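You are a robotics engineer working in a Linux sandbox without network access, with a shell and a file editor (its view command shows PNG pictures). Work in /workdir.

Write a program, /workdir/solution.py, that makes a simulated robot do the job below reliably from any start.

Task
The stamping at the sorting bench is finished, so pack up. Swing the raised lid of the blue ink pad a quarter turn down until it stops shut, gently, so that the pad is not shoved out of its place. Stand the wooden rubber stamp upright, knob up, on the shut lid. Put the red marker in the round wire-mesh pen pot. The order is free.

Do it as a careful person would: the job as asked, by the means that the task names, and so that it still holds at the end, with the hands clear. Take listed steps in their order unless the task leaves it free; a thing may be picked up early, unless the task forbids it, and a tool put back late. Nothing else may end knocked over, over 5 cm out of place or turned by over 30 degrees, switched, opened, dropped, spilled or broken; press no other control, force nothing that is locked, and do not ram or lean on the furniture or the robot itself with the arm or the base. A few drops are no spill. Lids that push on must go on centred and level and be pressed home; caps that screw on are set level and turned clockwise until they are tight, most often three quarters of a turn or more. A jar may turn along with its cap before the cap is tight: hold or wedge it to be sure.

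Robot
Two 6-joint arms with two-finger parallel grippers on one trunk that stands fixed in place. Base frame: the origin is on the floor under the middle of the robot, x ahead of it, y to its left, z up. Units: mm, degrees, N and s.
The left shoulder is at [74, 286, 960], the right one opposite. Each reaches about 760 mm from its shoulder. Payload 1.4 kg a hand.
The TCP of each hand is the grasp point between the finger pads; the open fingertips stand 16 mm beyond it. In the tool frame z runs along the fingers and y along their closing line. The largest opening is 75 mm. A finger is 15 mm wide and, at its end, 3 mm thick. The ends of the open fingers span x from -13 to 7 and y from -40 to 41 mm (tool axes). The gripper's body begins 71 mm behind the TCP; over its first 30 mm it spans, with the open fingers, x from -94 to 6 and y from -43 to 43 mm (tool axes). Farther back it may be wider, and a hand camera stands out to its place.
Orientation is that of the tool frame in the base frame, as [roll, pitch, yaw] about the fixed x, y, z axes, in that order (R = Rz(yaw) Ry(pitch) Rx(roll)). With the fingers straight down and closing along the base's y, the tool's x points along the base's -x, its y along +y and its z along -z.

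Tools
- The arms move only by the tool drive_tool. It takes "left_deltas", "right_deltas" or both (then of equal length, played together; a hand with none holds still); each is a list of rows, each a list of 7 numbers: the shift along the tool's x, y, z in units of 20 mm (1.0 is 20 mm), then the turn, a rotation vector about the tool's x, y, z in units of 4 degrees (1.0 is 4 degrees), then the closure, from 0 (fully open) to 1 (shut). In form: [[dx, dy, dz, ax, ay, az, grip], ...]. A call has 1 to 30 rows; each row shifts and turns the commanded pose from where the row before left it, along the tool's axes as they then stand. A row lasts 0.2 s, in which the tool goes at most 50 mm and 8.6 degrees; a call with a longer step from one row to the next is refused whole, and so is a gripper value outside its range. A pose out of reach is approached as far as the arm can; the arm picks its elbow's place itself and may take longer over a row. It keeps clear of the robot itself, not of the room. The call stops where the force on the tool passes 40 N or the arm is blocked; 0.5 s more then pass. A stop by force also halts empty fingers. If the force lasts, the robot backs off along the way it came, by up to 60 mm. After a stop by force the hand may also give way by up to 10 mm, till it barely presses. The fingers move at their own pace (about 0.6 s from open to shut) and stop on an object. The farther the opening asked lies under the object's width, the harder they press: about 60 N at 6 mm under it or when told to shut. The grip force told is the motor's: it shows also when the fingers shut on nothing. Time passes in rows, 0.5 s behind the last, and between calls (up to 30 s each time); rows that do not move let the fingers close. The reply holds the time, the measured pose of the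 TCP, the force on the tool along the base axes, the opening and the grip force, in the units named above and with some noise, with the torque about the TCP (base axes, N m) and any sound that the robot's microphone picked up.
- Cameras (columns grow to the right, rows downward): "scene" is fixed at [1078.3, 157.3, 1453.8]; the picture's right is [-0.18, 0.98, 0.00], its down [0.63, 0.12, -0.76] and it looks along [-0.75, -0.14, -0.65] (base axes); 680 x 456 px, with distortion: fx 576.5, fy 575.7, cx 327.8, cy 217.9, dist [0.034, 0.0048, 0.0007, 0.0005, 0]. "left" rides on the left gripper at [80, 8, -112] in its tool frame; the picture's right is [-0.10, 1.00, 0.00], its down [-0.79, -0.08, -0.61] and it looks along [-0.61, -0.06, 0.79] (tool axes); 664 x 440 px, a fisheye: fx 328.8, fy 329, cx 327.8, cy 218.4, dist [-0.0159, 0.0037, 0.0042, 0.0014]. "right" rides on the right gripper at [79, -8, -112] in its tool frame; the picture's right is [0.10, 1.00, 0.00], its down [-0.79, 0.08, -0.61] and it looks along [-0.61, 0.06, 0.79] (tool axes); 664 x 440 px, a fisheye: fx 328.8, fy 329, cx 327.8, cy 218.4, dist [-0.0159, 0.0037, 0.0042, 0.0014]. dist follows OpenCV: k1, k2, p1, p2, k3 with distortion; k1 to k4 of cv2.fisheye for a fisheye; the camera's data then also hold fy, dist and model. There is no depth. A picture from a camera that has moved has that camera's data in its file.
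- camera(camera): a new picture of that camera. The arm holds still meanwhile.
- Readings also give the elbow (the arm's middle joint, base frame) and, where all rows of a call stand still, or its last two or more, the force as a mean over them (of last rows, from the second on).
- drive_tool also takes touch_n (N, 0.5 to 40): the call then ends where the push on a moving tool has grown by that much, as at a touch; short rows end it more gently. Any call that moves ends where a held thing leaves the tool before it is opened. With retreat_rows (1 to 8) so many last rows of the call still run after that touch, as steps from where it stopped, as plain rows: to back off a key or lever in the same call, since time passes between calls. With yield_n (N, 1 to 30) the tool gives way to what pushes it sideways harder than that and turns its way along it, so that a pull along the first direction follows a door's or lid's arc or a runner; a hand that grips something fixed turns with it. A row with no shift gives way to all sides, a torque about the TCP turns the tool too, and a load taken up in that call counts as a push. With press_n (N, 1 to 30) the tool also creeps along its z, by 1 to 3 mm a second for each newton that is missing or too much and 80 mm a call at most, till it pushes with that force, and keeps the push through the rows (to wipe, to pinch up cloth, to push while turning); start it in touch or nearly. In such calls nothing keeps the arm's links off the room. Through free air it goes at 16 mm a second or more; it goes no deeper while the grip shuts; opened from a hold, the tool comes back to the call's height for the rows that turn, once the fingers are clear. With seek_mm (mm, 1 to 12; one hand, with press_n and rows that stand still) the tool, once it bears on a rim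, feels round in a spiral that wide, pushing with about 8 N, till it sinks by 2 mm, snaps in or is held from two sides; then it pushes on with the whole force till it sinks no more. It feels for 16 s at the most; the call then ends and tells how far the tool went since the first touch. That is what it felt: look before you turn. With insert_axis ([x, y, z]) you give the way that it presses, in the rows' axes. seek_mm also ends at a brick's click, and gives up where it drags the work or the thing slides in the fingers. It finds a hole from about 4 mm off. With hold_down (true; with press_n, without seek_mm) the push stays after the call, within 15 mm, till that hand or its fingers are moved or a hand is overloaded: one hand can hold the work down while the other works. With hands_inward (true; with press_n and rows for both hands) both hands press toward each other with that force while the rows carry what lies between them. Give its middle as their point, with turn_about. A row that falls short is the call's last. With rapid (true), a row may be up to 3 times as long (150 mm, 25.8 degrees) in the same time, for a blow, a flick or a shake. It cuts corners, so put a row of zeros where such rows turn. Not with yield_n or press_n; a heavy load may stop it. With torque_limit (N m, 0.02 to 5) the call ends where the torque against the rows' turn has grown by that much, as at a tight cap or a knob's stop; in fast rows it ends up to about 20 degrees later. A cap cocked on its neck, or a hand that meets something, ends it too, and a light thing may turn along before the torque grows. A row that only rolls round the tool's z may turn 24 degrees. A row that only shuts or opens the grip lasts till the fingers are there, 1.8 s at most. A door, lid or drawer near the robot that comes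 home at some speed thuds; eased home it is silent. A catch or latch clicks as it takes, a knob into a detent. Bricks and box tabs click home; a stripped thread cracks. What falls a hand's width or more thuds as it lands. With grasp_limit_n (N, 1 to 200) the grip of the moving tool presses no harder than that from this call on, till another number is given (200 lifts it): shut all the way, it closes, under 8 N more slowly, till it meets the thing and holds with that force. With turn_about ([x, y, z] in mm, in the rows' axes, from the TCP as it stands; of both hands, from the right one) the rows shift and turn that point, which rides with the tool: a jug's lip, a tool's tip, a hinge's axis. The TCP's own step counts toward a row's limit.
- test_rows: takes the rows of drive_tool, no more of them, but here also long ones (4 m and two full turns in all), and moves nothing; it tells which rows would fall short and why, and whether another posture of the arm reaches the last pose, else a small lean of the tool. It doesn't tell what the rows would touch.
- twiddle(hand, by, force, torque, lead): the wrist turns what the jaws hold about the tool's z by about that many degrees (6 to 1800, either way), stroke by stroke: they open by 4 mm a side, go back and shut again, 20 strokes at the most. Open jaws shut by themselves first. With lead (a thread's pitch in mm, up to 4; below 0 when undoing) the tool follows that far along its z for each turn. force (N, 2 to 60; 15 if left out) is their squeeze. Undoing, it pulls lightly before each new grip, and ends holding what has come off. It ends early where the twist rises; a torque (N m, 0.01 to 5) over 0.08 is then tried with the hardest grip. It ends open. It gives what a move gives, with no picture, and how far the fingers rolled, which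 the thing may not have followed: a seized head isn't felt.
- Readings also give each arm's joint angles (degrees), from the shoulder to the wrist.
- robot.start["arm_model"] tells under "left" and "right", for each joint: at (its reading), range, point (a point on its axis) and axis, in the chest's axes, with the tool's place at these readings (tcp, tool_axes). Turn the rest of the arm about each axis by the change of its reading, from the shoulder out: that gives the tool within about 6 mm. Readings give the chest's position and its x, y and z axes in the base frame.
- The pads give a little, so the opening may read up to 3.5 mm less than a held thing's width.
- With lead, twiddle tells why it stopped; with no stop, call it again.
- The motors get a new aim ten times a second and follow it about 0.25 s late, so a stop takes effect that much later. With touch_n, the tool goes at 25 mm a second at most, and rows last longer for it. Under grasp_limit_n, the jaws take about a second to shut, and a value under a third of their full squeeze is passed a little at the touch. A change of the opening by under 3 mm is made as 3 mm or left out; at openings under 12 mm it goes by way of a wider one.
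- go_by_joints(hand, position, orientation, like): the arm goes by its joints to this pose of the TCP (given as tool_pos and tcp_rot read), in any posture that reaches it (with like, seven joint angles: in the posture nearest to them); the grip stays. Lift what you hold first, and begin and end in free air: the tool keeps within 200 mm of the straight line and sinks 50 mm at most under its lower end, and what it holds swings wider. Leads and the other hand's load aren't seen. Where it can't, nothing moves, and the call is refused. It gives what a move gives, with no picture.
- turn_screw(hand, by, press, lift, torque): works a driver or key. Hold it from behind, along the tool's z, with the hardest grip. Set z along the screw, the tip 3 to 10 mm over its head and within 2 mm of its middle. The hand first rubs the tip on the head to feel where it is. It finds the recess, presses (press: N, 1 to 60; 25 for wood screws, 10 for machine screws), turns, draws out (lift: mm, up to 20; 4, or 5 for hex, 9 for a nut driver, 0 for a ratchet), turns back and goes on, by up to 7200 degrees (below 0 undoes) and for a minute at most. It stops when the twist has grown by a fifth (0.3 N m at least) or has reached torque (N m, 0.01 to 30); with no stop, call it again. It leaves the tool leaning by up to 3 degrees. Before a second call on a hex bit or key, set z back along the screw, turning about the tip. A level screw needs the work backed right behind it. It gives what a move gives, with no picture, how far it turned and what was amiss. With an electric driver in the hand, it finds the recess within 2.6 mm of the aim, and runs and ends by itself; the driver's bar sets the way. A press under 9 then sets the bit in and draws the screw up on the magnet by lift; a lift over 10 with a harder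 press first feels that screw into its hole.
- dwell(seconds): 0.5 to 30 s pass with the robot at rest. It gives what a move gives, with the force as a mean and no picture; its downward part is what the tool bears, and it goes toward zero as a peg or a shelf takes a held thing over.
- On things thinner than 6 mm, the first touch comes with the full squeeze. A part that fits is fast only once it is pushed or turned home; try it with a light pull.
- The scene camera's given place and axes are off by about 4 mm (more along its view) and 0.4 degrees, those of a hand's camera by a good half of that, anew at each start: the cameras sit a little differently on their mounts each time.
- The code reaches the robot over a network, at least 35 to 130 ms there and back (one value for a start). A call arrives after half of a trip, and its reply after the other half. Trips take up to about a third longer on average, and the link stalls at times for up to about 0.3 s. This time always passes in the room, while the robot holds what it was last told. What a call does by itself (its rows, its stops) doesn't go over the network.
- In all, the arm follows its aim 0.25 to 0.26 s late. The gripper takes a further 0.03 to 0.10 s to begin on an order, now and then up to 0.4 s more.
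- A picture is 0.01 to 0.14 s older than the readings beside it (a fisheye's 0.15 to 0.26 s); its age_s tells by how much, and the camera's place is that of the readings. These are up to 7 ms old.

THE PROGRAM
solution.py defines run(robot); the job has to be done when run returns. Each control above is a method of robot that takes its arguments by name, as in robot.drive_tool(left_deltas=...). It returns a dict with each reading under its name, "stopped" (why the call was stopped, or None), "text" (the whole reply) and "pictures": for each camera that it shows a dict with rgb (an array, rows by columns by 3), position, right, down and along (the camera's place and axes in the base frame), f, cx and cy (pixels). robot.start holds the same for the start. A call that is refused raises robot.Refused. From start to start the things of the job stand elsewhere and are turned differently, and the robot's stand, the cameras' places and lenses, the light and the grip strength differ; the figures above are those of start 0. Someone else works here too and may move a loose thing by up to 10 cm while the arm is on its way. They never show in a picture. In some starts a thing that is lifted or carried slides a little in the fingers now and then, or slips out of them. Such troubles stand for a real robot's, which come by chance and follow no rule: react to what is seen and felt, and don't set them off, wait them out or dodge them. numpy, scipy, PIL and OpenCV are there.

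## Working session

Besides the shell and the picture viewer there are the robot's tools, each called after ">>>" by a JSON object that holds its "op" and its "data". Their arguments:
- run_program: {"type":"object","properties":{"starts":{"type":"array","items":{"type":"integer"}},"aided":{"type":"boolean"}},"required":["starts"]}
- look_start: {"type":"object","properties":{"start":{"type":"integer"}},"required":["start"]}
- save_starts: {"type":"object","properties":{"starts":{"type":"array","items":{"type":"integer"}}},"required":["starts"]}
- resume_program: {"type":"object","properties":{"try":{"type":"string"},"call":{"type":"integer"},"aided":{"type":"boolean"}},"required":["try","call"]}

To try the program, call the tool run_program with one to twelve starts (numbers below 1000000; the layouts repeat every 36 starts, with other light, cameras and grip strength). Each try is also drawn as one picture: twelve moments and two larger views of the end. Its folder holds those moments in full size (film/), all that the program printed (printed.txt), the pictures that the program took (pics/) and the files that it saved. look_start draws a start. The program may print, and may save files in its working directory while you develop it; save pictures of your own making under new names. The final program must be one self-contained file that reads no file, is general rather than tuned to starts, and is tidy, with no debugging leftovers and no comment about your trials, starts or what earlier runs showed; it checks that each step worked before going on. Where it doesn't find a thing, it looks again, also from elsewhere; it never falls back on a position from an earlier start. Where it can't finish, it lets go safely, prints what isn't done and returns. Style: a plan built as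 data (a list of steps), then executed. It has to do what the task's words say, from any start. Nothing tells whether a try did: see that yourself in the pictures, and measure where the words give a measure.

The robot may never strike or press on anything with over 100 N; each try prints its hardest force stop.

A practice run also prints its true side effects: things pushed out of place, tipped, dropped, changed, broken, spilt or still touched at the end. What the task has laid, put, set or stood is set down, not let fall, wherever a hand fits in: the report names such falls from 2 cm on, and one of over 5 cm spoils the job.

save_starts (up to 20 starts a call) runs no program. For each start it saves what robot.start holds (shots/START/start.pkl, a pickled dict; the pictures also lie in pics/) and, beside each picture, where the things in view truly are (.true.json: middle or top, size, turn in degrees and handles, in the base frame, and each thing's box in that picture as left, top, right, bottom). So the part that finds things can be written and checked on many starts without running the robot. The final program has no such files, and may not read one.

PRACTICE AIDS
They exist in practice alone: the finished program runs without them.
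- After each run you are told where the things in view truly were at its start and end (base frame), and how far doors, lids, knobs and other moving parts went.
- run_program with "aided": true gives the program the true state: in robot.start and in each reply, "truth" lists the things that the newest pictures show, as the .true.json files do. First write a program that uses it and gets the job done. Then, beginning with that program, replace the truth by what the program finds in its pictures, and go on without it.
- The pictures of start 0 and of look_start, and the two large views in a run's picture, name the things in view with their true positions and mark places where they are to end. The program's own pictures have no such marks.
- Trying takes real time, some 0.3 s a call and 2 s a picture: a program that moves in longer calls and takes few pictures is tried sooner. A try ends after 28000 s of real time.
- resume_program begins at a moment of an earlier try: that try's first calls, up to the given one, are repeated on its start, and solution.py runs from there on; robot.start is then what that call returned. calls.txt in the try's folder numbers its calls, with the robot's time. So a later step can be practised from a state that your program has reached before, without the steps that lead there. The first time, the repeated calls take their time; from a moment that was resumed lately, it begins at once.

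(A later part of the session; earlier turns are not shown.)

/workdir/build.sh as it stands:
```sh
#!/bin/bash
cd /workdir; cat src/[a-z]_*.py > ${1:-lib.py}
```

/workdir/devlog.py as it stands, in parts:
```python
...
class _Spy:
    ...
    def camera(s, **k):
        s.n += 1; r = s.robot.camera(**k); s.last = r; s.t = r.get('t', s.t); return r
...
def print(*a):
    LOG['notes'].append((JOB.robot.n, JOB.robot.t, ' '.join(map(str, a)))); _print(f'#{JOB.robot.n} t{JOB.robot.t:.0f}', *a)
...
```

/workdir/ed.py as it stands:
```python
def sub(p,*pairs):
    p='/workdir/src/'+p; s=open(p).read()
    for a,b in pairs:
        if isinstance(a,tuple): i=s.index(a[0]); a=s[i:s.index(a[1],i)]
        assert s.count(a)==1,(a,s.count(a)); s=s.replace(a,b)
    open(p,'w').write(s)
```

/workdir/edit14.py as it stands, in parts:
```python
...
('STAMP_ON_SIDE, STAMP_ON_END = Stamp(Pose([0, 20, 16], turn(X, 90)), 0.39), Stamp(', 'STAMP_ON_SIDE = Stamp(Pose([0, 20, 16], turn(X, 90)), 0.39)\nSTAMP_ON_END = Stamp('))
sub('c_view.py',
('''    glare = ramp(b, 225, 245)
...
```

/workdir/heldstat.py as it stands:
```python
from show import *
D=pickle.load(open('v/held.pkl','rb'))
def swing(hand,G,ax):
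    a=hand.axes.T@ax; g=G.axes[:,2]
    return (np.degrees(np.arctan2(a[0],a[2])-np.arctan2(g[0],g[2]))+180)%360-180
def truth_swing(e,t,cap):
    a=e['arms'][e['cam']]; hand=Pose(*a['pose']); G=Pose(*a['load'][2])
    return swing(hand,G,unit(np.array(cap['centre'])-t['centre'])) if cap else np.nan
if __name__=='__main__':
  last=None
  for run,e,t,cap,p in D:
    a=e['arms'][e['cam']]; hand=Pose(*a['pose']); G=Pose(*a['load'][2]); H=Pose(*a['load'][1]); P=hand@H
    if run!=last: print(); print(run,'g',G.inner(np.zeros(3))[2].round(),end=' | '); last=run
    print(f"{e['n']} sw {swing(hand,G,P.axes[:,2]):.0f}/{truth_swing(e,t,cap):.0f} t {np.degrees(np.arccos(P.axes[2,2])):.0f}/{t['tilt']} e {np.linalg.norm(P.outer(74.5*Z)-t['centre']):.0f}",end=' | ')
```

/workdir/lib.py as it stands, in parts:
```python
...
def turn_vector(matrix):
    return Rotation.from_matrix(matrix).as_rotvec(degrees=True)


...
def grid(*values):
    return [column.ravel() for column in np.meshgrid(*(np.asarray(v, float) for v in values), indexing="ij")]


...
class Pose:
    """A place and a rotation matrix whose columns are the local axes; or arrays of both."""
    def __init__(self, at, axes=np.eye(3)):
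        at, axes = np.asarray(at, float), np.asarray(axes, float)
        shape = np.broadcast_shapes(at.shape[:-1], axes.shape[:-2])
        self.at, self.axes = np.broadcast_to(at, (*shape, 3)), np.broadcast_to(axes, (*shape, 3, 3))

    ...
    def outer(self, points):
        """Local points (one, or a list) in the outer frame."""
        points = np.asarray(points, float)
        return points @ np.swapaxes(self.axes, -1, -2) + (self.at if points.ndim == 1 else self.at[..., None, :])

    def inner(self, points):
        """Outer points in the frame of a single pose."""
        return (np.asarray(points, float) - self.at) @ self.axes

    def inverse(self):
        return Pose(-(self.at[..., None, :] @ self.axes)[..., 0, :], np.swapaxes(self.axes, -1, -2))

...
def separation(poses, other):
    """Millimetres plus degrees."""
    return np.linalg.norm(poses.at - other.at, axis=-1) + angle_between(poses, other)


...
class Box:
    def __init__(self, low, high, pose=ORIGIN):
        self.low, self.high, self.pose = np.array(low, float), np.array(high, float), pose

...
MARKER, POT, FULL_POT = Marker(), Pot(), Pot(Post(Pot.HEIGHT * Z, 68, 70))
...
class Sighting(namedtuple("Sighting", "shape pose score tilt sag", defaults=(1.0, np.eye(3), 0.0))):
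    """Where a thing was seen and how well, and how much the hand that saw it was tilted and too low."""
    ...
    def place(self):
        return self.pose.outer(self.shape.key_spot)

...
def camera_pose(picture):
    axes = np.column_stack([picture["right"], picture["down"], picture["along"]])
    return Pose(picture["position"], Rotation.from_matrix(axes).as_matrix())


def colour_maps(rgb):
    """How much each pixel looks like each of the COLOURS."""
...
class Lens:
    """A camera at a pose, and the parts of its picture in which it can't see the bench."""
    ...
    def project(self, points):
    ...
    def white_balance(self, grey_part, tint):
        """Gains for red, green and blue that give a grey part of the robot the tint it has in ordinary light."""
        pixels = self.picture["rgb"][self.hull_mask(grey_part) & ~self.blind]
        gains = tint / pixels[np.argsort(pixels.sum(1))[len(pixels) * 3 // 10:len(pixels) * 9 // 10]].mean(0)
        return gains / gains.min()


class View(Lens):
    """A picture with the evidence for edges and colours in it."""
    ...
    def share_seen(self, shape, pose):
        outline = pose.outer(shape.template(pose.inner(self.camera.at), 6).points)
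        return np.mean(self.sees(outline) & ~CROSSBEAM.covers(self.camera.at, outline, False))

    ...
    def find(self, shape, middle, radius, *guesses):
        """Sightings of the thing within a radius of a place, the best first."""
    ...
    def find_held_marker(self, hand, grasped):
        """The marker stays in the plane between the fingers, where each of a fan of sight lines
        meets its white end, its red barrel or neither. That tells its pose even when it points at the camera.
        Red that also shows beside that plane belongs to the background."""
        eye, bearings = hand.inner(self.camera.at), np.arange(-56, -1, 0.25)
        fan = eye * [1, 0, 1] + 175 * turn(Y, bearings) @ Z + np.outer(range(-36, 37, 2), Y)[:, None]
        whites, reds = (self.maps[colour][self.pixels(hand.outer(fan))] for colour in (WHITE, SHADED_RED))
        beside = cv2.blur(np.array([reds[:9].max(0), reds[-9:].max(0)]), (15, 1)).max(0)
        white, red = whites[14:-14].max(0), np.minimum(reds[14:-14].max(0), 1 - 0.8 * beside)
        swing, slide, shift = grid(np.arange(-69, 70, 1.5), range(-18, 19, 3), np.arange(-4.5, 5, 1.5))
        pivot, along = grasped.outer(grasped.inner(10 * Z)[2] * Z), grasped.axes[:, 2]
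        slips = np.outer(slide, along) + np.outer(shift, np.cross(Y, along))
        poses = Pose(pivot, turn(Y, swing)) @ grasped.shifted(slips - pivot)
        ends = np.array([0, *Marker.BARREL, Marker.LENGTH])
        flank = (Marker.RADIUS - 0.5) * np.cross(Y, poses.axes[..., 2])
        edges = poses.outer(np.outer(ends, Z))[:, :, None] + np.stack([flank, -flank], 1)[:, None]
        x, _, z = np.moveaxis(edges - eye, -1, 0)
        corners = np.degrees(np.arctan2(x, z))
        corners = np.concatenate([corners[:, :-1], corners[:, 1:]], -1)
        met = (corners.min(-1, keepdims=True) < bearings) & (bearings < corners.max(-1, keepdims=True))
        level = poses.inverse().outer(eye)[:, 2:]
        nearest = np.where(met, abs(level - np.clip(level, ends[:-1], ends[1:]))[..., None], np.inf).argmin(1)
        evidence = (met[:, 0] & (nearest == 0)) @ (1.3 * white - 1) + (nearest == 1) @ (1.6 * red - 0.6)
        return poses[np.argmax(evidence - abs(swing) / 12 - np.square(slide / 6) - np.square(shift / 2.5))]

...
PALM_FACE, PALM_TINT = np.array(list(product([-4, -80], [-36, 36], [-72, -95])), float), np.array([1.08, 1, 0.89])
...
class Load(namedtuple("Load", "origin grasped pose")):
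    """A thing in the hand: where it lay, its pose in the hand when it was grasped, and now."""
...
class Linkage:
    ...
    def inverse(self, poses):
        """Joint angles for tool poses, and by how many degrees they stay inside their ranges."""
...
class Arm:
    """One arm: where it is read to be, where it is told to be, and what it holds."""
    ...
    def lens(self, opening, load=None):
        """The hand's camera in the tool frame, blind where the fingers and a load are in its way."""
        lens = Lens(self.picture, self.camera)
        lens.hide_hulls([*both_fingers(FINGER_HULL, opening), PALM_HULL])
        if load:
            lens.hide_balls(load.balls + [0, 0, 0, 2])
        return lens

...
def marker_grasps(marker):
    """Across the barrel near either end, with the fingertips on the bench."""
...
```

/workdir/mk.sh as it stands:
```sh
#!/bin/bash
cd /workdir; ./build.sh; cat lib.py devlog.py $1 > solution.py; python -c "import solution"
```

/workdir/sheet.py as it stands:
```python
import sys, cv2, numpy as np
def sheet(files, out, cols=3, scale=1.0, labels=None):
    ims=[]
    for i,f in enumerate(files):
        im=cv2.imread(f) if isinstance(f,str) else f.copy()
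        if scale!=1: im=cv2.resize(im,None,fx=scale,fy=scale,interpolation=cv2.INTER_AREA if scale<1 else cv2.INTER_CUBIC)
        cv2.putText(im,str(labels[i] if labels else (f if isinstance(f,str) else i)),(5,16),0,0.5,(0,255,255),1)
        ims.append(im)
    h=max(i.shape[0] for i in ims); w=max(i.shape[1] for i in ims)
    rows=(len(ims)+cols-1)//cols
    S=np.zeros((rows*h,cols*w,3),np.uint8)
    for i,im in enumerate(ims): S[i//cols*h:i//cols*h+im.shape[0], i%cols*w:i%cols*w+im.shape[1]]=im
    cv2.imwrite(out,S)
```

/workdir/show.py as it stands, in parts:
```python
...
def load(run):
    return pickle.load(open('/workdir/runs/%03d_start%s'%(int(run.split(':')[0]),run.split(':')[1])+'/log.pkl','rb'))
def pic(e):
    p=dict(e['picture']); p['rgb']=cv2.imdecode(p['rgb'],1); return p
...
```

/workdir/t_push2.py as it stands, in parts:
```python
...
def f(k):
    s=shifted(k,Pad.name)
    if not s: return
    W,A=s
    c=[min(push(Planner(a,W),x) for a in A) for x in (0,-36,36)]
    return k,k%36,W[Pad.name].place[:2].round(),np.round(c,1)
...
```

View /workdir/v/s.png

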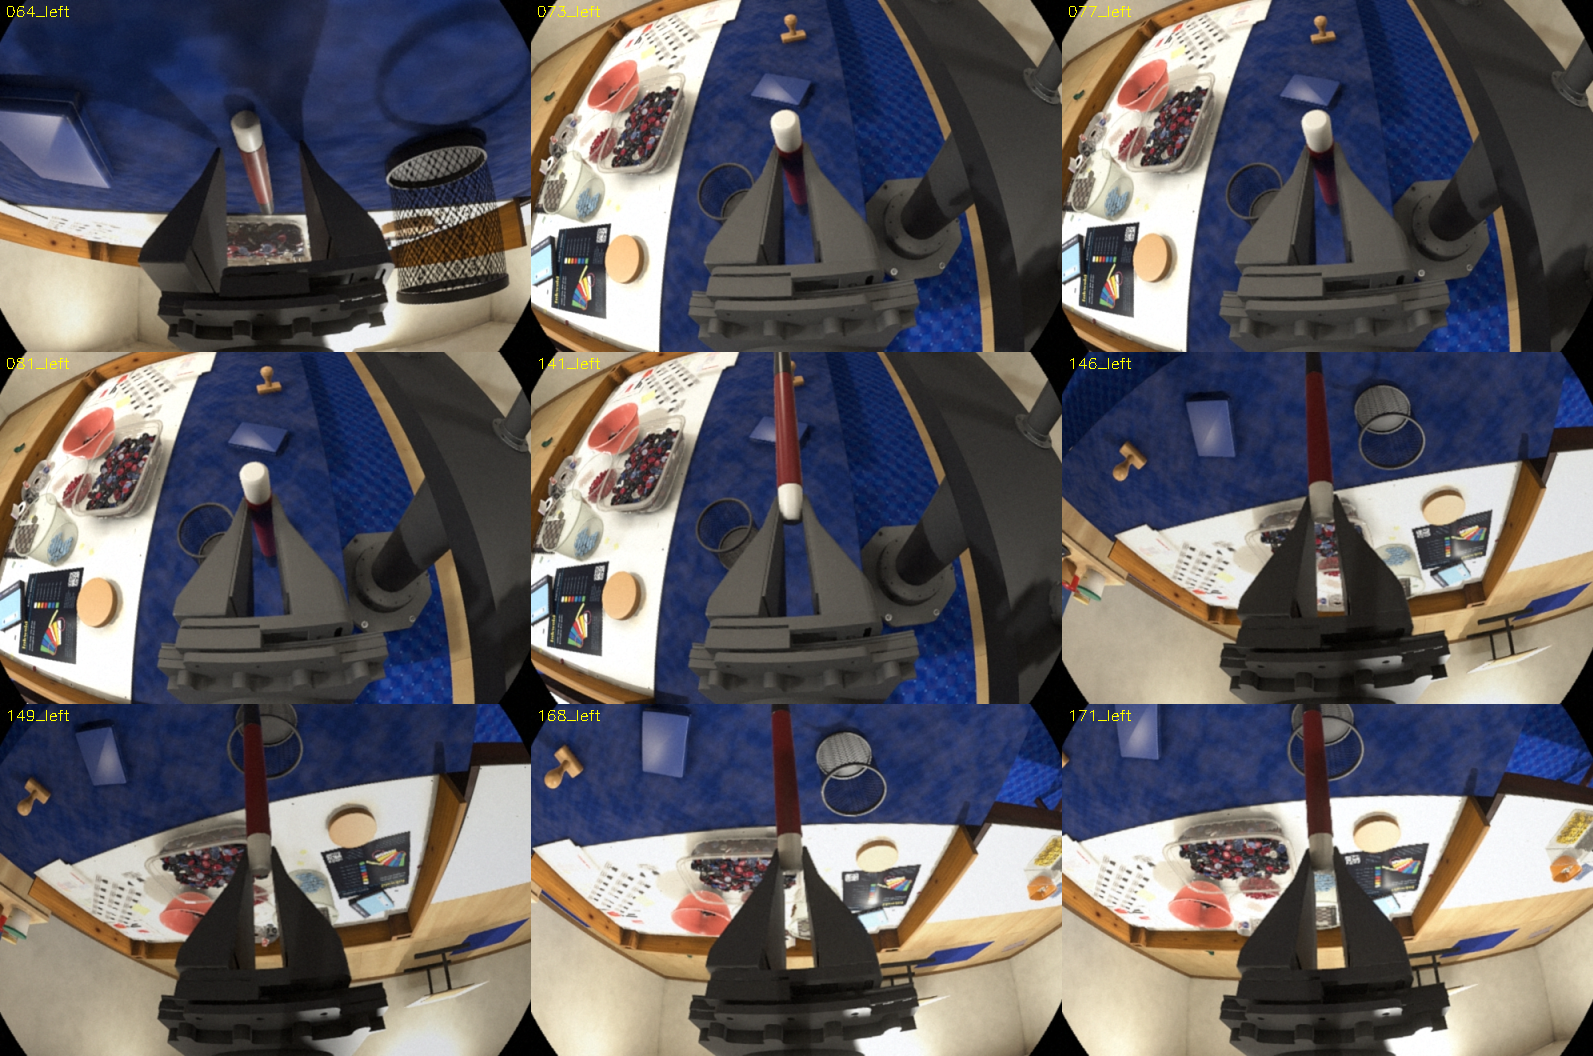

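```bash
cd /workdir && python3 - <<'E'
from sheet import sheet
import cv2
d='runs/091_start105/pics/'
fs=['068_scene','072_scene','134_left','137_scene','140_scene','145_scene','165_scene','199_scene','206_scene']
sheet([cv2.imread(d+f+'.png')[(100 if 'scene' in f else 0):, (60 if 'scene' in f else 60):(560 if 'scene' in f else 560)][:356] for f in fs],'v/s.png',3,1.0,fs)
E
```

```text
(no output)
```

View /workdir/v/s.png

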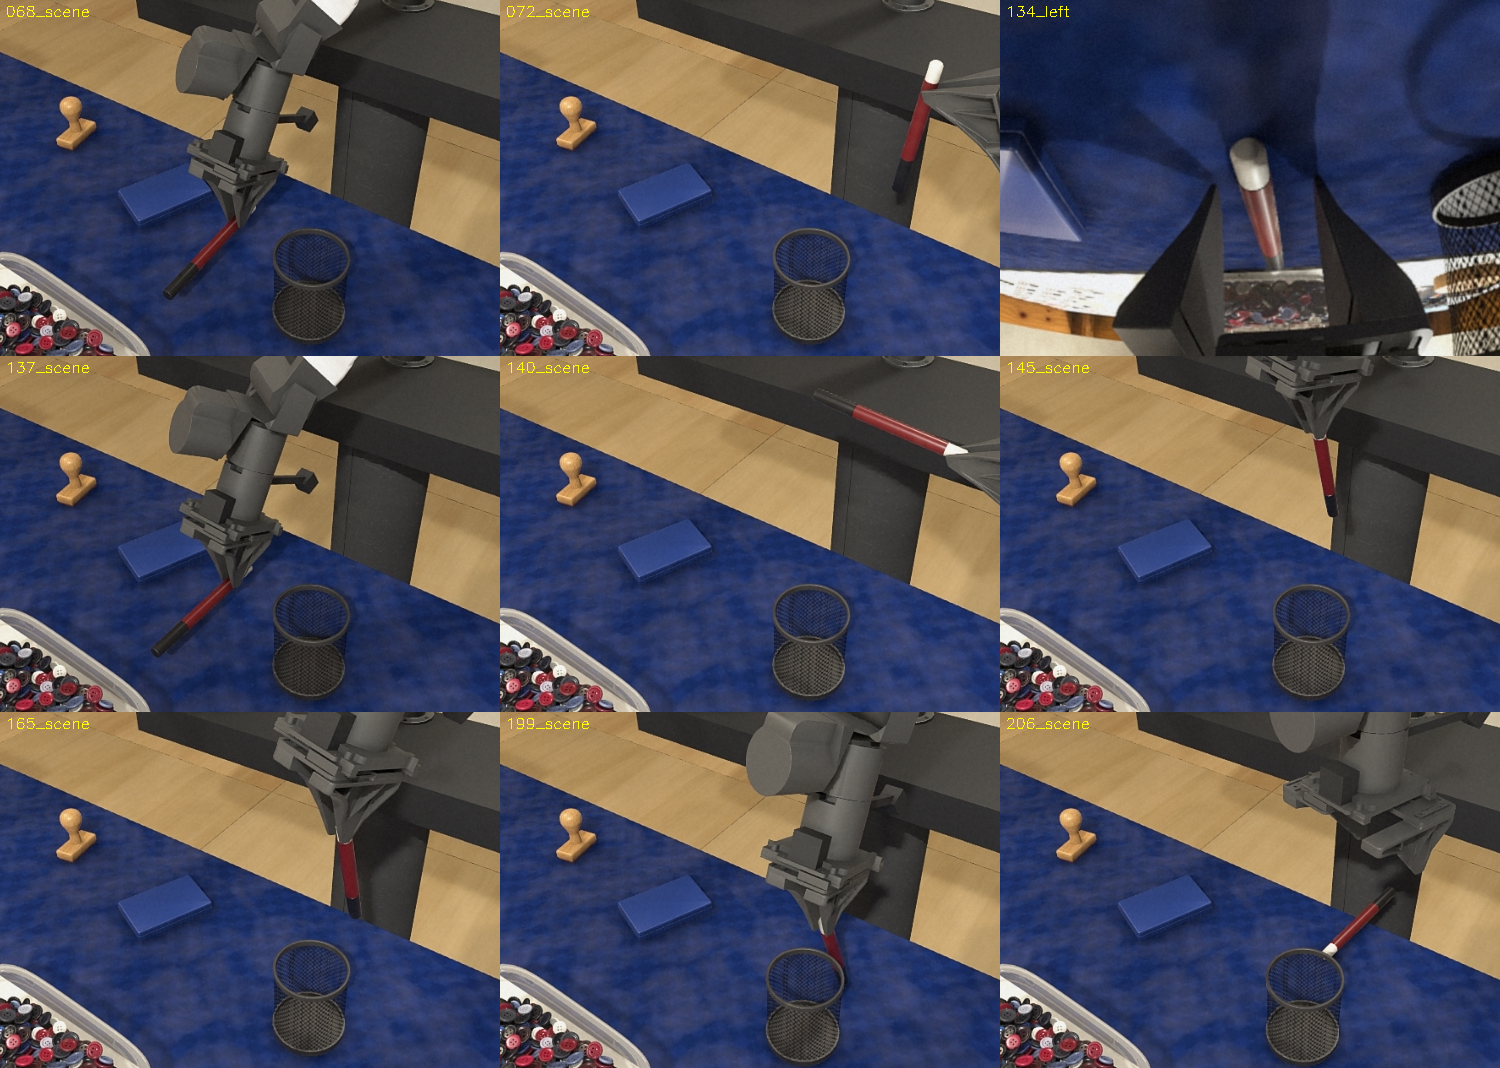

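```bash
cd /workdir && export OMP_NUM_THREADS=1 OPENBLAS_NUM_THREADS=1 && cat heldeval.py; echo ------; cat heldset.py; echo -----; cat t_held.py | head -30; sed -n 30,60p show.py; ls -la v/*.pkl | head -20
```

```text
from heldstat import *
import time
E=[]; t0=time.time()
for run,e,t,cap,p in D:
    a=e['arms'][e['cam']]; hand=Pose(*a['pose']); G=Pose(*a['load'][2])
    v=View.__new__(View); Lens.__init__(v,pic(e),Pose(*e['camera'])); v.maps={k:m for k,m in zip(COLOURS,colour_maps(np.float32(v.picture['rgb'])))}
    H=v.find_held_marker(hand,G); s=swing(hand,G,(hand@H).axes[:,2])
    E.append((run,e['n'],s,truth_swing(e,t,cap),e['where'][-1],((hand@H).outer(74.5*Z)-t['centre'])[2],((hand@G).outer(74.5*Z)-t['centre'])[2],H.inner(np.zeros(3))[2]-G.inner(np.zeros(3))[2]))
U=[x for x in E if (int(x[0].split(':')[0])<47 or int(x[0].split(':')[0])>49) and x[0]!='44:53']
un=np.array([x[2] for x in U]); print('unswung mean %.1f sd %.1f max %.0f'%(un.mean(),un.std(),abs(un).max()))
C=np.array([x[5:] for x in U if x[4]=='confirm']); print('z err new/old/slide mean',C.mean(0),'sd',C.std(0),'max',abs(C).max(0))
print([(x[0],x[1],round(x[2]),x[3] if np.isnan(x[3]) else round(x[3]),round(x[5])) for x in E if x not in U])
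print('%.2fs'%((time.time()-t0)/len(D)))
print('big',[(x[0],x[1],round(x[2])) for x in U if abs(x[2])>7])
------
"""collect hand views with a held thing -> v/held.pkl"""
from show import *
import re
out=[]
for f in sorted(glob.glob('runs/0*/log.pkl')):
    try: L=pickle.load(open(f,'rb'))
    except Exception: continue
    if not isinstance(L,dict): continue
    r,s=re.match(r'runs/(\d+)_start(\d+)',f).groups()
    for i,e in enumerate(L['views']):
        if e['cam']=='scene' or 'camera' not in e or 'arms' not in e: continue
        a=e['arms'][e['cam']]; T=tr(e)
        if a['load'] and a['load'][0]=='MARKER' and len(a['load'])>2:
            p=L['views'][i-1]
            if 'marker cap' not in T and 'red marker' in tr(p) and p['cam']=='scene' and p['n']==e['n']-1: T=tr(p)
            if 'red marker' in T: out.append((f'{int(r)}:{s}',e,T['red marker'],T.get('marker cap'),p if p['cam']=='scene' and p['n']==e['n']-1 else None))
pickle.dump(out,open('v/held.pkl','wb')); print(len(out))
-----
from t_hand import *
from show import mkview
def one(run):
    L=load(run); out=[]; ims=[]
    for e in L['views']:
        if e['cam']=='scene': continue
        a=e['arms'][e['cam']]
        if not a['load'] or e['where'][-1] not in ('pick',): continue
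        p=pic(e); R=Pose(*a['reading']); cam=R.inverse()@camera_pose(p)
        v=View(p,cam); v.hide_hulls([*both_fingers(FINGER_HULL,a['width']),PALM_HULL])
        sh=MARKER if 'marker' in a['load'][0] else STAMP; H=Pose(*a['load'][1])
        k=H.outer(34*Z if sh is MARKER else Stamp.KNOB); H=H.shifted(-k[1]*Y)
        if sh is MARKER: H=Pose(k*[1,0,1],turn_onto(H.axes[:,2],H.axes[:,2]*[1,0,1]))@Pose(-k*[1,0,1])@H
        res=[]
        for pert in [(0,0,0,0),(5,-4,0,0),(0,0,15,0),(-6,0,-20,0)]:
            H0=Pose([pert[0],0,pert[1]],turn(Y,pert[2]))@H
            h,s=v.find_held(sh,ORIGIN,H0); d=h@H.inverse()
            res.append(f"{s:.2f} {d.at.round().astype(int).tolist()}{turn_vector(d.axes).round().astype(int).tolist()}".replace(' ',''))
            if not any(pert): h0=h
        im=np.clip(p['rgb'][:,:,::-1]*1.4,0,255).astype(np.uint8).copy()
        for pose,col in((H,(0,255,255)),(h0,(0,255,0))):
            for x,y in zip(*v.project(pose.outer(sh.template(pose.inner(v.camera.at),3.5).points))): cv2.circle(im,(int(x),int(y)),1,col,-1)
        ims.append((f"{run}#{e['n']}",im[:,150:520]))
        out.append(f"{run}#{e['n']} {sh.name[-6:]} s{v.share_seen(sh,H):.1f} "+' | '.join(res))
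    return out,ims
if __name__=='__main__':
    I=[]
    with mp.Pool(2) as p:
        for o,ims in p.imap(one,sys.argv[1:]): print('\n'.join(o),flush=True); I+=ims
    sheet([i for _,i in I],'v/s.png',cols=5,scale=0.9,labels=[l for l,_ in I])
        elif f['old']: s=sg(f['old']); dots(v,s.shape,s.pose,(0,0,255))
    for side,a in e['arms'].items():
        if a['load']: dots(Lens(p,Pose(*e['camera'])),getattr(lib,a['load'][0]),Pose(*a['pose'])@Pose(*a['load'][1]),(0,255,255))
    return im
def tr(e): return {t['name']:t for t in e['truth'] or []} if not isinstance(e['truth'],dict) else e['truth']
np.set_printoptions(legacy="1.25")
if __name__=='__main__':
    L=load(sys.argv[1])
    if sys.argv[2]=='moves':
        lo,hi=(map(int,sys.argv[3:5]) if len(sys.argv)>3 else (0,9999))
        for m in L['moves']:
            if lo<=m['n']<=hi:
                R=Rotation.from_euler('xyz',m['rot'],degrees=True).as_matrix()
                print(m['n'],m['t'],m['side'][0],m['rows'],'/'.join(m['where'][-3:]),m['pos'],'lag',(m['pos']-m['aim'][0]).round(1).tolist(),f"{np.linalg.norm(turn_vector(R@m['aim'][1].T)):.1f}",'F',np.round(m['F']).astype(int).tolist(),'w',m['w'],m['stopped'] or '',m['extra'] or '')
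    elif sys.argv[2]=='finds':
        lo,hi=(map(int,sys.argv[3:5]) if len(sys.argv)>3 else (0,9999))
        for e in L['views']:
            if lo<=e['n']<=hi:
                for f in e['finds']:
                    best={}
                    for x in f['all']: best[x[0]]=max(best.get(x[0],-9),x[2])
                    s=sg(f['new'])
                    print(e['n'],e['cam'],'/'.join(e['where'][-2:]),f['kind'][5:],f['old'] and f['old'][0],'share',f['share'] and round(f['share'],2),'->',s and (f['new'][0],s.place.round().astype(int).tolist(),round(s.score,2),'tilt',round(np.linalg.norm(turn_vector(s.tilt)),1),'sag',round(s.sag,1)),'off',f['offset'] and round(f['offset']),{k:round(v,2) for k,v in best.items()},e['notes'] or '')
    else:
        ns=eval(sys.argv[3]) if len(sys.argv)>3 and sys.argv[3] else None
        E=[e for e in L['views'] if ns is None or e['n'] in ns]
        sc=float(sys.argv[4]) if len(sys.argv)>4 else (0.5 if len(E)>9 else 0.75 if len(E)>4 else 1)
        sheet([render(e,marks=sys.argv[2]=='views') for e in E],'v/s.png',cols=4 if sc<=0.5 else 3 if sc<1 else 2,scale=sc,labels=[f"{e['n']} {e['cam']} {(e['where'] or [''])[-1]}" for e in E]); print([e['n'] for e in E])
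-rw-r--r-- 1 agent agent   1369161 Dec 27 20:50 v/b2_a.pkl
-rw-r--r-- 1 agent agent     79834 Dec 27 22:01 v/b3.pkl
-rw-r--r-- 1 agent agent     47722 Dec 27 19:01 v/b_pad_a.pkl
-rw-r--r-- 1 agent agent     48994 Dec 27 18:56 v/b_pad_old.pkl
-rw-r--r-- 1 agent agent     87099 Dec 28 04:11 v/cam.pkl
-rw-r--r-- 1 agent agent     90034 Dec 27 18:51 v/col.pkl
-rw-r--r-- 1 agent agent   2016902 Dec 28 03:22 v/forms2.pkl
-rw-r--r-- 1 agent agent    228692 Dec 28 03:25 v/forms3.pkl
-rw-r--r-- 1 agent agent    122720 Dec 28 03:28 v/forms5.pkl
-rw-r--r-- 1 agent agent 209227200 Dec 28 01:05 v/held.pkl
-rw-r--r-- 1 agent agent    103239 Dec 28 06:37 v/route_new.pkl
-rw-r--r-- 1 agent agent    103358 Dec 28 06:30 v/route_old.pkl
-rw-r--r-- 1 agent agent    234453 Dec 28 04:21 v/wb2.pkl
```

```bash
cd /workdir && export OMP_NUM_THREADS=1 OPENBLAS_NUM_THREADS=1 && cat > t_held2.py <<'E'
"""old vs new held-marker estimate on all logged views"""
from show import *
import re, time, multiprocessing as mp, importlib.util
spec=importlib.util.spec_from_file_location('old','v/lib_prev.py'); old=importlib.util.module_from_spec(spec); spec.loader.exec_module(old)
def sw(G,H): return turn_vector(H.axes@G.axes.T)[1]
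def one(f):
    try: L=pickle.load(open(f,'rb'))
    except Exception: return []
    r,s=re.match(r'runs/(\d+)_start(\d+)',f).groups(); out=[]
    for e in L['views']:
        if e['cam']=='scene': continue
        a=e['arms'][e['cam']]
        if not(a['load'] and a['load'][0]=='MARKER' and len(a['load'])>2): continue
        hand=Pose(*a['pose']); G=Pose(*a['load'][2])
        v=View.__new__(View); Lens.__init__(v,pic(e),Pose(*e['camera'])); v.maps={k:m for k,m in zip(COLOURS,colour_maps(np.float32(v.picture['rgb'])))}
        t0=time.time(); H=v.find_held_marker(hand,G); dt=time.time()-t0
        O=old.View.find_held_marker(v,hand,G)
        out.append((f'{int(r)}:{s}',e['n'],sw(G,O),sw(G,H),np.linalg.norm(O.outer(164*Z)-H.outer(164*Z)),H.inner(np.zeros(3))[2]-G.inner(np.zeros(3))[2],dt))
    return out
if __name__=='__main__':
    fs=[f for f in sorted(glob.glob('runs/0*/log.pkl')) if int(f[5:8])>=int(sys.argv[1])]
    with mp.Pool(2) as p: E=[x for o in p.imap(one,fs) for x in o]
    A=np.array([x[2:] for x in E]); print(len(E),'old sd',A[:,0].std().round(1),'new sd',A[:,1].std().round(1),'time',A[:,-1].mean().round(2))
    print('differ',[(x[0],x[1],*np.round(x[2:6]).tolist()) for x in E if x[4]>9])
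    print('big',[(x[0],x[1],round(x[3]),round(x[5])) for x in E if abs(x[3])>12 and x[4]<=9])
E
cp lib.py v/lib_prev.py
python3 - <<'E'
from ed import sub
sub('c_view.py',("grid(np.arange(-69, 70, 1.5), range(-18, 19, 3), np.arange(-4.5, 5, 1.5))","grid(np.arange(-135, 136, 1.5), range(-24, 25, 3), np.arange(-4.5, 5, 1.5))"))
E
./build.sh; time python3 t_held2.py 47
```

```text
482 old sd 11.7 new sd 11.7 time 0.15
differ []
big [('47:3', 41, 14, -2), ('47:3', 44, 17, 0), ('47:3', 47, 24, -3), ('47:3', 50, 27, -7), ('47:3', 53, 38, -8), ('47:3', 56, 44, -11), ('47:3', 65, 42, -14), ('47:3', 68, 39, -14), ('47:3', 98, 42, -14), ('47:3', 101, 40, -14), ('47:3', 133, 42, -14), ('47:3', 136, 40, -14), ('48:13', 52, 18, -9), ('48:13', 55, 24, -4), ('48:13', 58, 25, -4), ('48:13', 61, 36, -5), ('48:13', 64, 47, -12), ('48:13', 67, 54, -15), ('48:20', 50, 14, 7), ('48:20', 53, 21, -6), ('48:20', 56, 26, -4), ('48:20', 59, 30, -5), ('48:20', 62, 30, -8), ('48:20', 65, 40, -12), ('48:20', 68, 51, -16), ('48:7', 51, 15, -5), ('48:7', 54, 20, -3), ('48:7', 57, 22, -3), ('48:7', 60, 34, -7), ('48:7', 63, 40, -11), ('48:7', 66, 48, -8), ('48:7', 69, 57, -8), ('49:13', 52, 17, -3), ('49:13', 55, 15, -9), ('49:13', 82, 17, -6), ('49:17', 53, 20, -6), ('49:17', 56, 20, -6), ('49:17', 81, 20, -6), ('49:22', 45, 14, 1), ('49:22', 48, 14, -2), ('49:3', 48, 43, -8), ('49:3', 51, 43, -8), ('49:3', 83, 43, -8), ('49:7', 54, 20, -3), ('49:7', 57, 21, -6), ('49:7', 83, 20, -6), ('49:9', 54, 54, -9), ('49:9', 57, 56, -9), ('49:9', 85, 56, -9), ('54:9', 116, 13, 4), ('54:9', 119, 15, -3), ('54:9', 146, 15, -3), ('65:96', 142, -25, -1), ('66:77', 62, 48, -18), ('66:77', 65, 48, -12), ('66:77', 96, 48, -18), ('75:2065', 67, 27, -7), ('75:2065', 70, 27, -7), ('75:2065', 94, 28, -4), ('88:2112', 60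, 12, -5), ('88:2112', 63, 12, -5), ('88:2112', 88, 12, -5), ('89:2122', 91, -17, 0)]
real	0m57.075s
user	1m29.459s
sys	0m19.361s
```

```bash
cd /workdir && export OMP_NUM_THREADS=1 OPENBLAS_NUM_THREADS=1 && cat > t_105.py <<'E'
from show import *
import json
d='runs/091_start105/pics/'
def picture(f):
    p=json.load(open(d+f+'.json')); p['rgb']=cv2.imread(d+f+'.png')[:,:,::-1].copy(); return p
st=pickle.load(open('shots/33/start.pkl','rb'))
p0=picture('000_left')
class R: start=dict(st,pictures={**st['pictures'],'left':{**st['pictures']['left'],'rgb':p0['rgb']}})
arm=Arm(R,'left')
gain=Lens(arm.picture,arm.camera).white_balance(PALM_FACE,PALM_TINT)
def view(f):
    p=picture(f); v=View({**p,'rgb':np.minimum(p['rgb']*gain,255)}); return v, v.camera@arm.camera.inverse()
v,hand=view('134_left')
mk=v.find(MARKER,[515,5,720],100)[0]
gs,_=marker_grasps(mk.pose); i=np.argmin(separation(gs,hand)); G=gs[i].inverse()@mk.pose; print(gain,mk.score,G.inner(np.zeros(3)),G.axes[:,2])
ims=[]
for f,s in (('073_left','072_scene'),('141_left','140_scene'),('146_left','145_scene'),('149_left','148_scene'),('171_left','170_scene'),('200_left','199_scene')):
    v,hand=view(f); H=v.find_held_marker(hand,G); print(f,turn_vector(H.axes@G.axes.T).round(),H.inner(np.zeros(3)).round())
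    ps=picture(s); L=Lens(ps,camera_pose(ps)); im=ps['rgb'][:,:,::-1].copy()
    for a,b in zip(*L.project((hand@H).outer(np.outer(np.linspace(0,164.5,20),Z)))): cv2.circle(im,(int(a),int(b)),1,(0,255,255),-1)
    ims.append(im[60:,230:680])
    if f in('073_left','141_left'):
        v.tcp=hand.at; v.blind=arm.lens(13,Load(mk,G,H)).blind
        old=Sighting(POT,Pose([502,137,720.]))
        print('share',v.share_seen(POT,old.pose),[(x.place.round(),round(x.score,2),turn_vector(x.tilt).round()) for x in v.find(POT,old.place,130,(502,137,0))[:3]], hand.at)
sheet(ims,'v/s.png',3,1.0)
E
python3 t_105.py; cat > t_tmp.py <<'E'
from show import *
import re
out=[]
for f in sorted(glob.glob('runs/0*/log.pkl')):
    if int(f[5:8])<66: continue
    L=pickle.load(open(f,'rb'))
    for e in L['views']:
        if e['cam']!='scene' and e['where'][-1:]==['look'] and e['finds']:
            x=e['finds'][0]
            out.append((e['where'][-2],x['old'][0],x['share'],x['new'][2] if x['new'] else 0,f[5:].split('/')[0],e['n']))
for k in sorted({o[:2] for o in out}):
    A=np.array([o[2:4] for o in out if o[:2]==k]); print(k,len(A),'share pct',np.percentile(A[:,0],[0,5,25,50]).round(2),'score',np.percentile(A[:,1],[0,5,25,50]).round(2))
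for o in out:
    if o[2]<0.8 or o[3]<1: print(o[:2],round(o[2],2),round(o[3],2),*o[4:])
E
python3 t_tmp.py
```

```text
[1.01474553 1.         1.00648753] 1.970805018521636 [-1.03564065e+01  3.50628847e-16  1.85000000e+01] [-8.66025404e-01  4.56932360e-18  5.00000000e-01]
073_left [-0. -1.  0.] [-13.   0.  25.]
share 0.5121951219512195 [(array([499., 129., 722.]), 1.44, array([-2., -1.,  0.])), (array([498., 129., 722.]), 1.38, array([-2., -1.,  0.])), (array([499., 130., 722.]), 1.35, array([-2., -1.,  0.]))] [384.19109027 202.74013358 980.96124136]
141_left [-0. 94.  0.] [ 4. -0.  2.]
share 0.7317073170731707 [(array([492., 127., 722.]), 2.15, array([-3.,  0.,  0.])), (array([492., 127., 722.]), 2.15, array([-3.,  0.,  0.])), (array([493., 126., 722.]), 2.14, array([-3.,  0.,  0.]))] [382.08048992 226.54011866 980.12785668]
146_left [-0. 94.  0.] [ 4. -0.  2.]
149_left [-0. 94.  0.] [ 4. -0.  2.]
171_left [-0. 99.  0.] [ 4. -0.  2.]
200_left [ -0. 100.   0.] [7. 0. 2.]Traceback (most recent call last):
  File "/workdir/t_tmp.py", line 10, in <module>
    out.append((e['where'][-2],x['old'][0],x['share'],x['new'][2] if x['new'] else 0,f[5:].split('/')[0],e['n']))
                               ~~~~~~~~^^^
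TypeError: 'NoneType' object is not subscriptable
```

View /workdir/v/s.png

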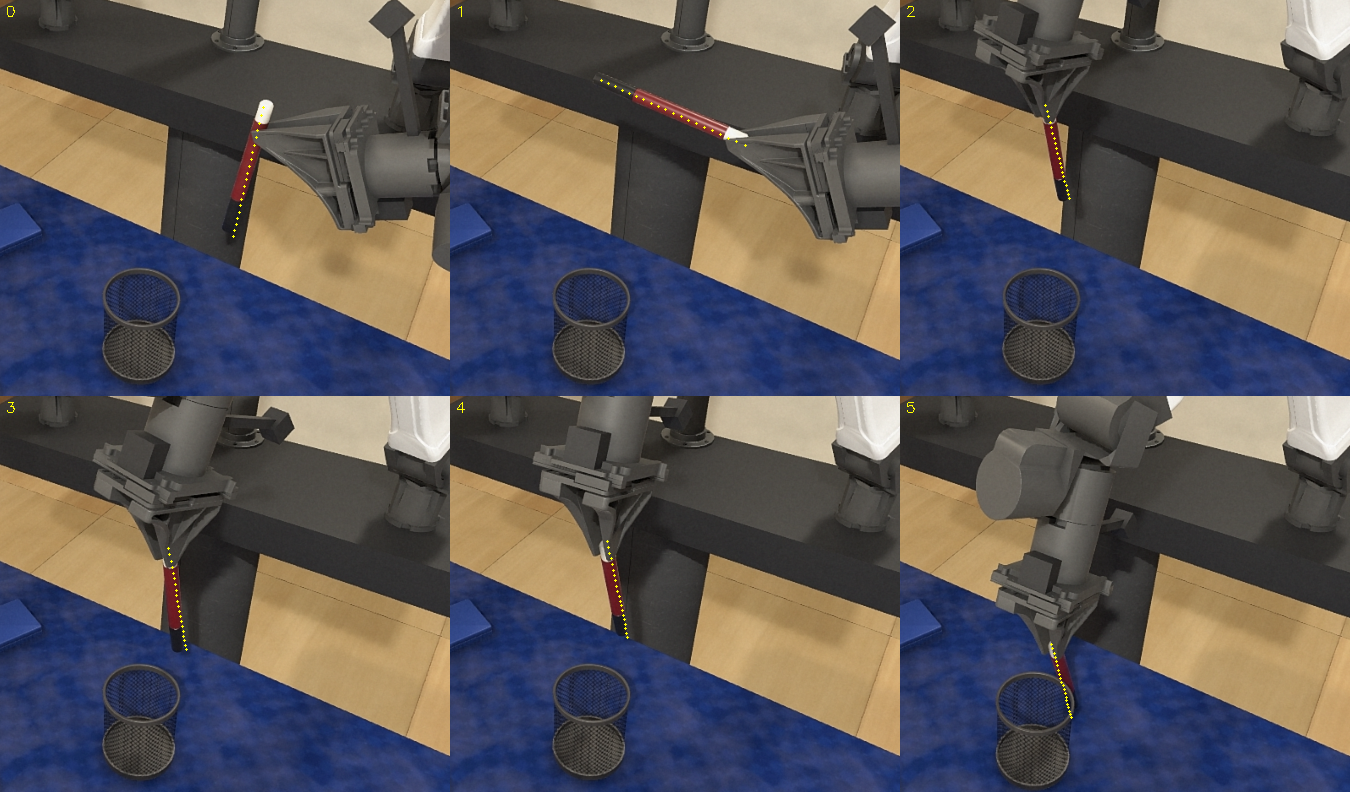

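```bash
cd /workdir && cp solution.py v/solution_091.py && ./mk.sh && sed -i "s/and e\['finds'\]:/and e['finds']:/; s/x=e\['finds'\]\[0\]/x=[x for x in e['finds'] if x['old']][0]/" t_tmp.py && export OMP_NUM_THREADS=1 OPENBLAS_NUM_THREADS=1 && python3 t_tmp.py
```

```text
('check_lid', 'FLAT_PAD') 19 share pct [0.96 1.   1.   1.  ] score [1.33 1.34 1.42 2.04]
('check_lid', 'OPEN_PAD') 2 share pct [1. 1. 1. 1.] score [1.22 1.24 1.33 1.43]
('check_lid', 'SHUT_PAD') 101 share pct [0.87 1.   1.   1.  ] score [1.14 1.46 1.62 1.74]
('check_marker', 'FULL_POT') 93 share pct [1. 1. 1. 1.] score [0.41 1.64 1.92 2.05]
('lead_pad', 'FLAT_PAD') 31 share pct [0.96 0.99 1.   1.  ] score [1.16 1.22 1.53 1.75]
('lead_pad', 'OPEN_PAD') 15 share pct [1. 1. 1. 1.] score [1.21 1.27 1.42 1.64]
('pick', 'MARKER') 98 share pct [0.96 1.   1.   1.  ] score [0.   2.11 2.37 2.46]
('pick', 'STAMP') 92 share pct [1. 1. 1. 1.] score [0.67 1.65 2.54 2.72]
('set_down', 'POT') 86 share pct [0.54 0.69 0.82 0.85] score [0.   1.61 2.16 2.35]
('set_down', 'SHUT_PAD') 94 share pct [0.77 0.81 1.   1.  ] score [0.   0.83 1.36 1.7 ]
('shut_lid', 'OPEN_PAD') 108 share pct [0.99 1.   1.   1.  ] score [1.05 1.15 1.37 1.57]
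('set_down', 'POT') 0.76 2.11 066_start39 89
('set_down', 'POT') 0.77 2.16 066_start77 62
('set_down', 'SHUT_PAD') 1.0 0.82 066_start93 121
('set_down', 'POT') 0.62 2.34 066_start94 58
('pick', 'MARKER') 1.0 0 066_start98 32
('check_marker', 'FULL_POT') 1.0 0.57 066_start98 53
('check_marker', 'FULL_POT') 1.0 0.41 066_start98 56
('pick', 'STAMP') 1.0 0.76 066_start98 91
('pick', 'STAMP') 1.0 0.67 066_start98 152
('pick', 'STAMP') 1.0 0.73 066_start98 206
('set_down', 'POT') 0.71 2.43 066_start99 62
('set_down', 'POT') 0.68 2.26 074_start1014 64
('set_down', 'SHUT_PAD') 1.0 0.84 074_start2029 136
('set_down', 'POT') 0.78 2.73 074_start2031 64
('set_down', 'POT') 0.72 2.43 075_start2002 59
('set_down', 'SHUT_PAD') 0.81 0 075_start2065 163
('set_down', 'SHUT_PAD') 0.81 0 075_start2065 168
('set_down', 'SHUT_PAD') 0.81 0 075_start2065 173
('set_down', 'SHUT_PAD') 1.0 0.58 076_start13 51
('set_down', 'POT') 0.82 0 087_start2100 68
('set_down', 'SHUT_PAD') 1.0 0.85 087_start2101 131
('set_down', 'SHUT_PAD') 1.0 0.89 087_start2107 134
('set_down', 'POT') 0.66 2.69 087_start2110 69
('set_down', 'POT') 0.54 1.86 088_start2114 55
('set_down', 'SHUT_PAD') 0.77 1.16 088_start2114 118
('set_down', 'POT') 0.76 2.46 088_start2115 60
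('set_down', 'POT') 0.79 2.46 088_start2117 62
('set_down', 'SHUT_PAD') 0.77 1.27 088_start98 135
('set_down', 'POT') 0.63 1.66 089_start2122 60
('set_down', 'POT') 0.72 2.53 089_start2130 63
('set_down', 'POT') 0.78 2.47 090_start2137 68
('set_down', 'SHUT_PAD') 1.0 0.9 090_start2137 126
```

>>> {"op": "run_program", "data": {"starts": [105,102,109], "aided": true}}

```text
start 105: the program ran to its end; ended at 258 s after 147 calls; force stops 0; side effects: none; picture: runs/092_start105/film.png
truly, at the start (base frame, mm): ink pad lid middle [430.0, -164.0, 764.0], turned to 85.0 degrees (shut 0.0, open 180.0); rubber stamp middle [419.0, -333.0, 759.0], turned 10.0 degrees; ink pad middle [445.0, -128.0, 726.0], turned 157.0 degrees; red marker middle [515.0, 5.0, 727.0], turned -90.0 degrees; pen pot middle [502.0, 137.0, 769.0], turned 18.0 degrees; marker cap middle [581.0, 5.0, 727.0], turned -90.0 degrees
truly, at the end (base frame, mm): ink pad lid middle [445.0, -128.0, 733.0], turned to -0.0 degrees (shut 0.0, open 180.0); rubber stamp middle [448.0, -121.0, 775.0], turned 7.0 degrees; ink pad middle [445.0, -128.0, 726.0], turned 157.0 degrees; red marker middle [489.0, 149.0, 802.0], turned -5.0 degrees; pen pot middle [502.0, 137.0, 769.0], turned 18.0 degrees
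truly, parts that move: ink pad lid turns from 0 (shut) to 180 (open) degrees: 85 at the start, -0 to 85 on the way, -0 at the end
#147 t258 All done.

start 102: the program ran to its end; ended at 270 s after 148 calls; force stops 0; side effects: none; picture: runs/092_start102/film.png
truly, at the start (base frame, mm): ink pad lid middle [588.0, -59.0, 764.0], turned to 85.0 degrees (shut 0.0, open 180.0); rubber stamp middle [349.0, -77.0, 759.0], turned -38.0 degrees; ink pad middle [571.0, -94.0, 726.0], turned -26.0 degrees; red marker middle [515.0, 55.0, 727.0], turned -90.0 degrees; pen pot middle [421.0, 152.0, 769.0], turned -63.0 degrees; marker cap middle [581.0, 55.0, 727.0], turned -90.0 degrees
truly, at the end (base frame, mm): ink pad lid middle [571.0, -94.0, 733.0], turned to -0.0 degrees (shut 0.0, open 180.0); rubber stamp middle [573.0, -90.0, 775.0], turned -11.0 degrees; ink pad middle [571.0, -94.0, 726.0], turned -26.0 degrees; red marker middle [420.0, 177.0, 810.0], turned -80.0 degrees; pen pot middle [421.0, 152.0, 769.0], turned -63.0 degrees
truly, parts that move: ink pad lid turns from 0 (shut) to 180 (open) degrees: 85 at the start, -0 to 85 on the way, -0 at the end
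#148 t270 All done.

start 109: the program ran to its end; ended at 281 s after 153 calls; force stops 0; side effects: none; picture: runs/092_start109/film.png
truly, at the start (base frame, mm): ink pad lid middle [550.0, -60.0, 764.0], turned to 85.0 degrees (shut 0.0, open 180.0); rubber stamp middle [424.0, -219.0, 759.0], turned -111.0 degrees; ink pad middle [544.0, -98.0, 726.0], turned -9.0 degrees; red marker middle [565.0, 5.0, 727.0], turned -90.0 degrees; pen pot middle [436.0, 238.0, 769.0], turned 91.0 degrees
truly, at the end (base frame, mm): ink pad lid middle [544.0, -98.0, 733.0], turned to -0.0 degrees (shut 0.0, open 180.0); rubber stamp middle [545.0, -101.0, 775.0], turned -8.0 degrees; ink pad middle [544.0, -98.0, 726.0], turned -9.0 degrees; red marker middle [437.0, 264.0, 810.0], turned -44.0 degrees; pen pot middle [436.0, 238.0, 769.0], turned 91.0 degrees; marker cap middle [443.0, 239.0, 747.0], turned -44.0 degrees
truly, parts that move: ink pad lid turns from 0 (shut) to 180 (open) degrees: 85 at the start, -0 to 85 on the way, -0 at the end
#153 t280 All done.
```

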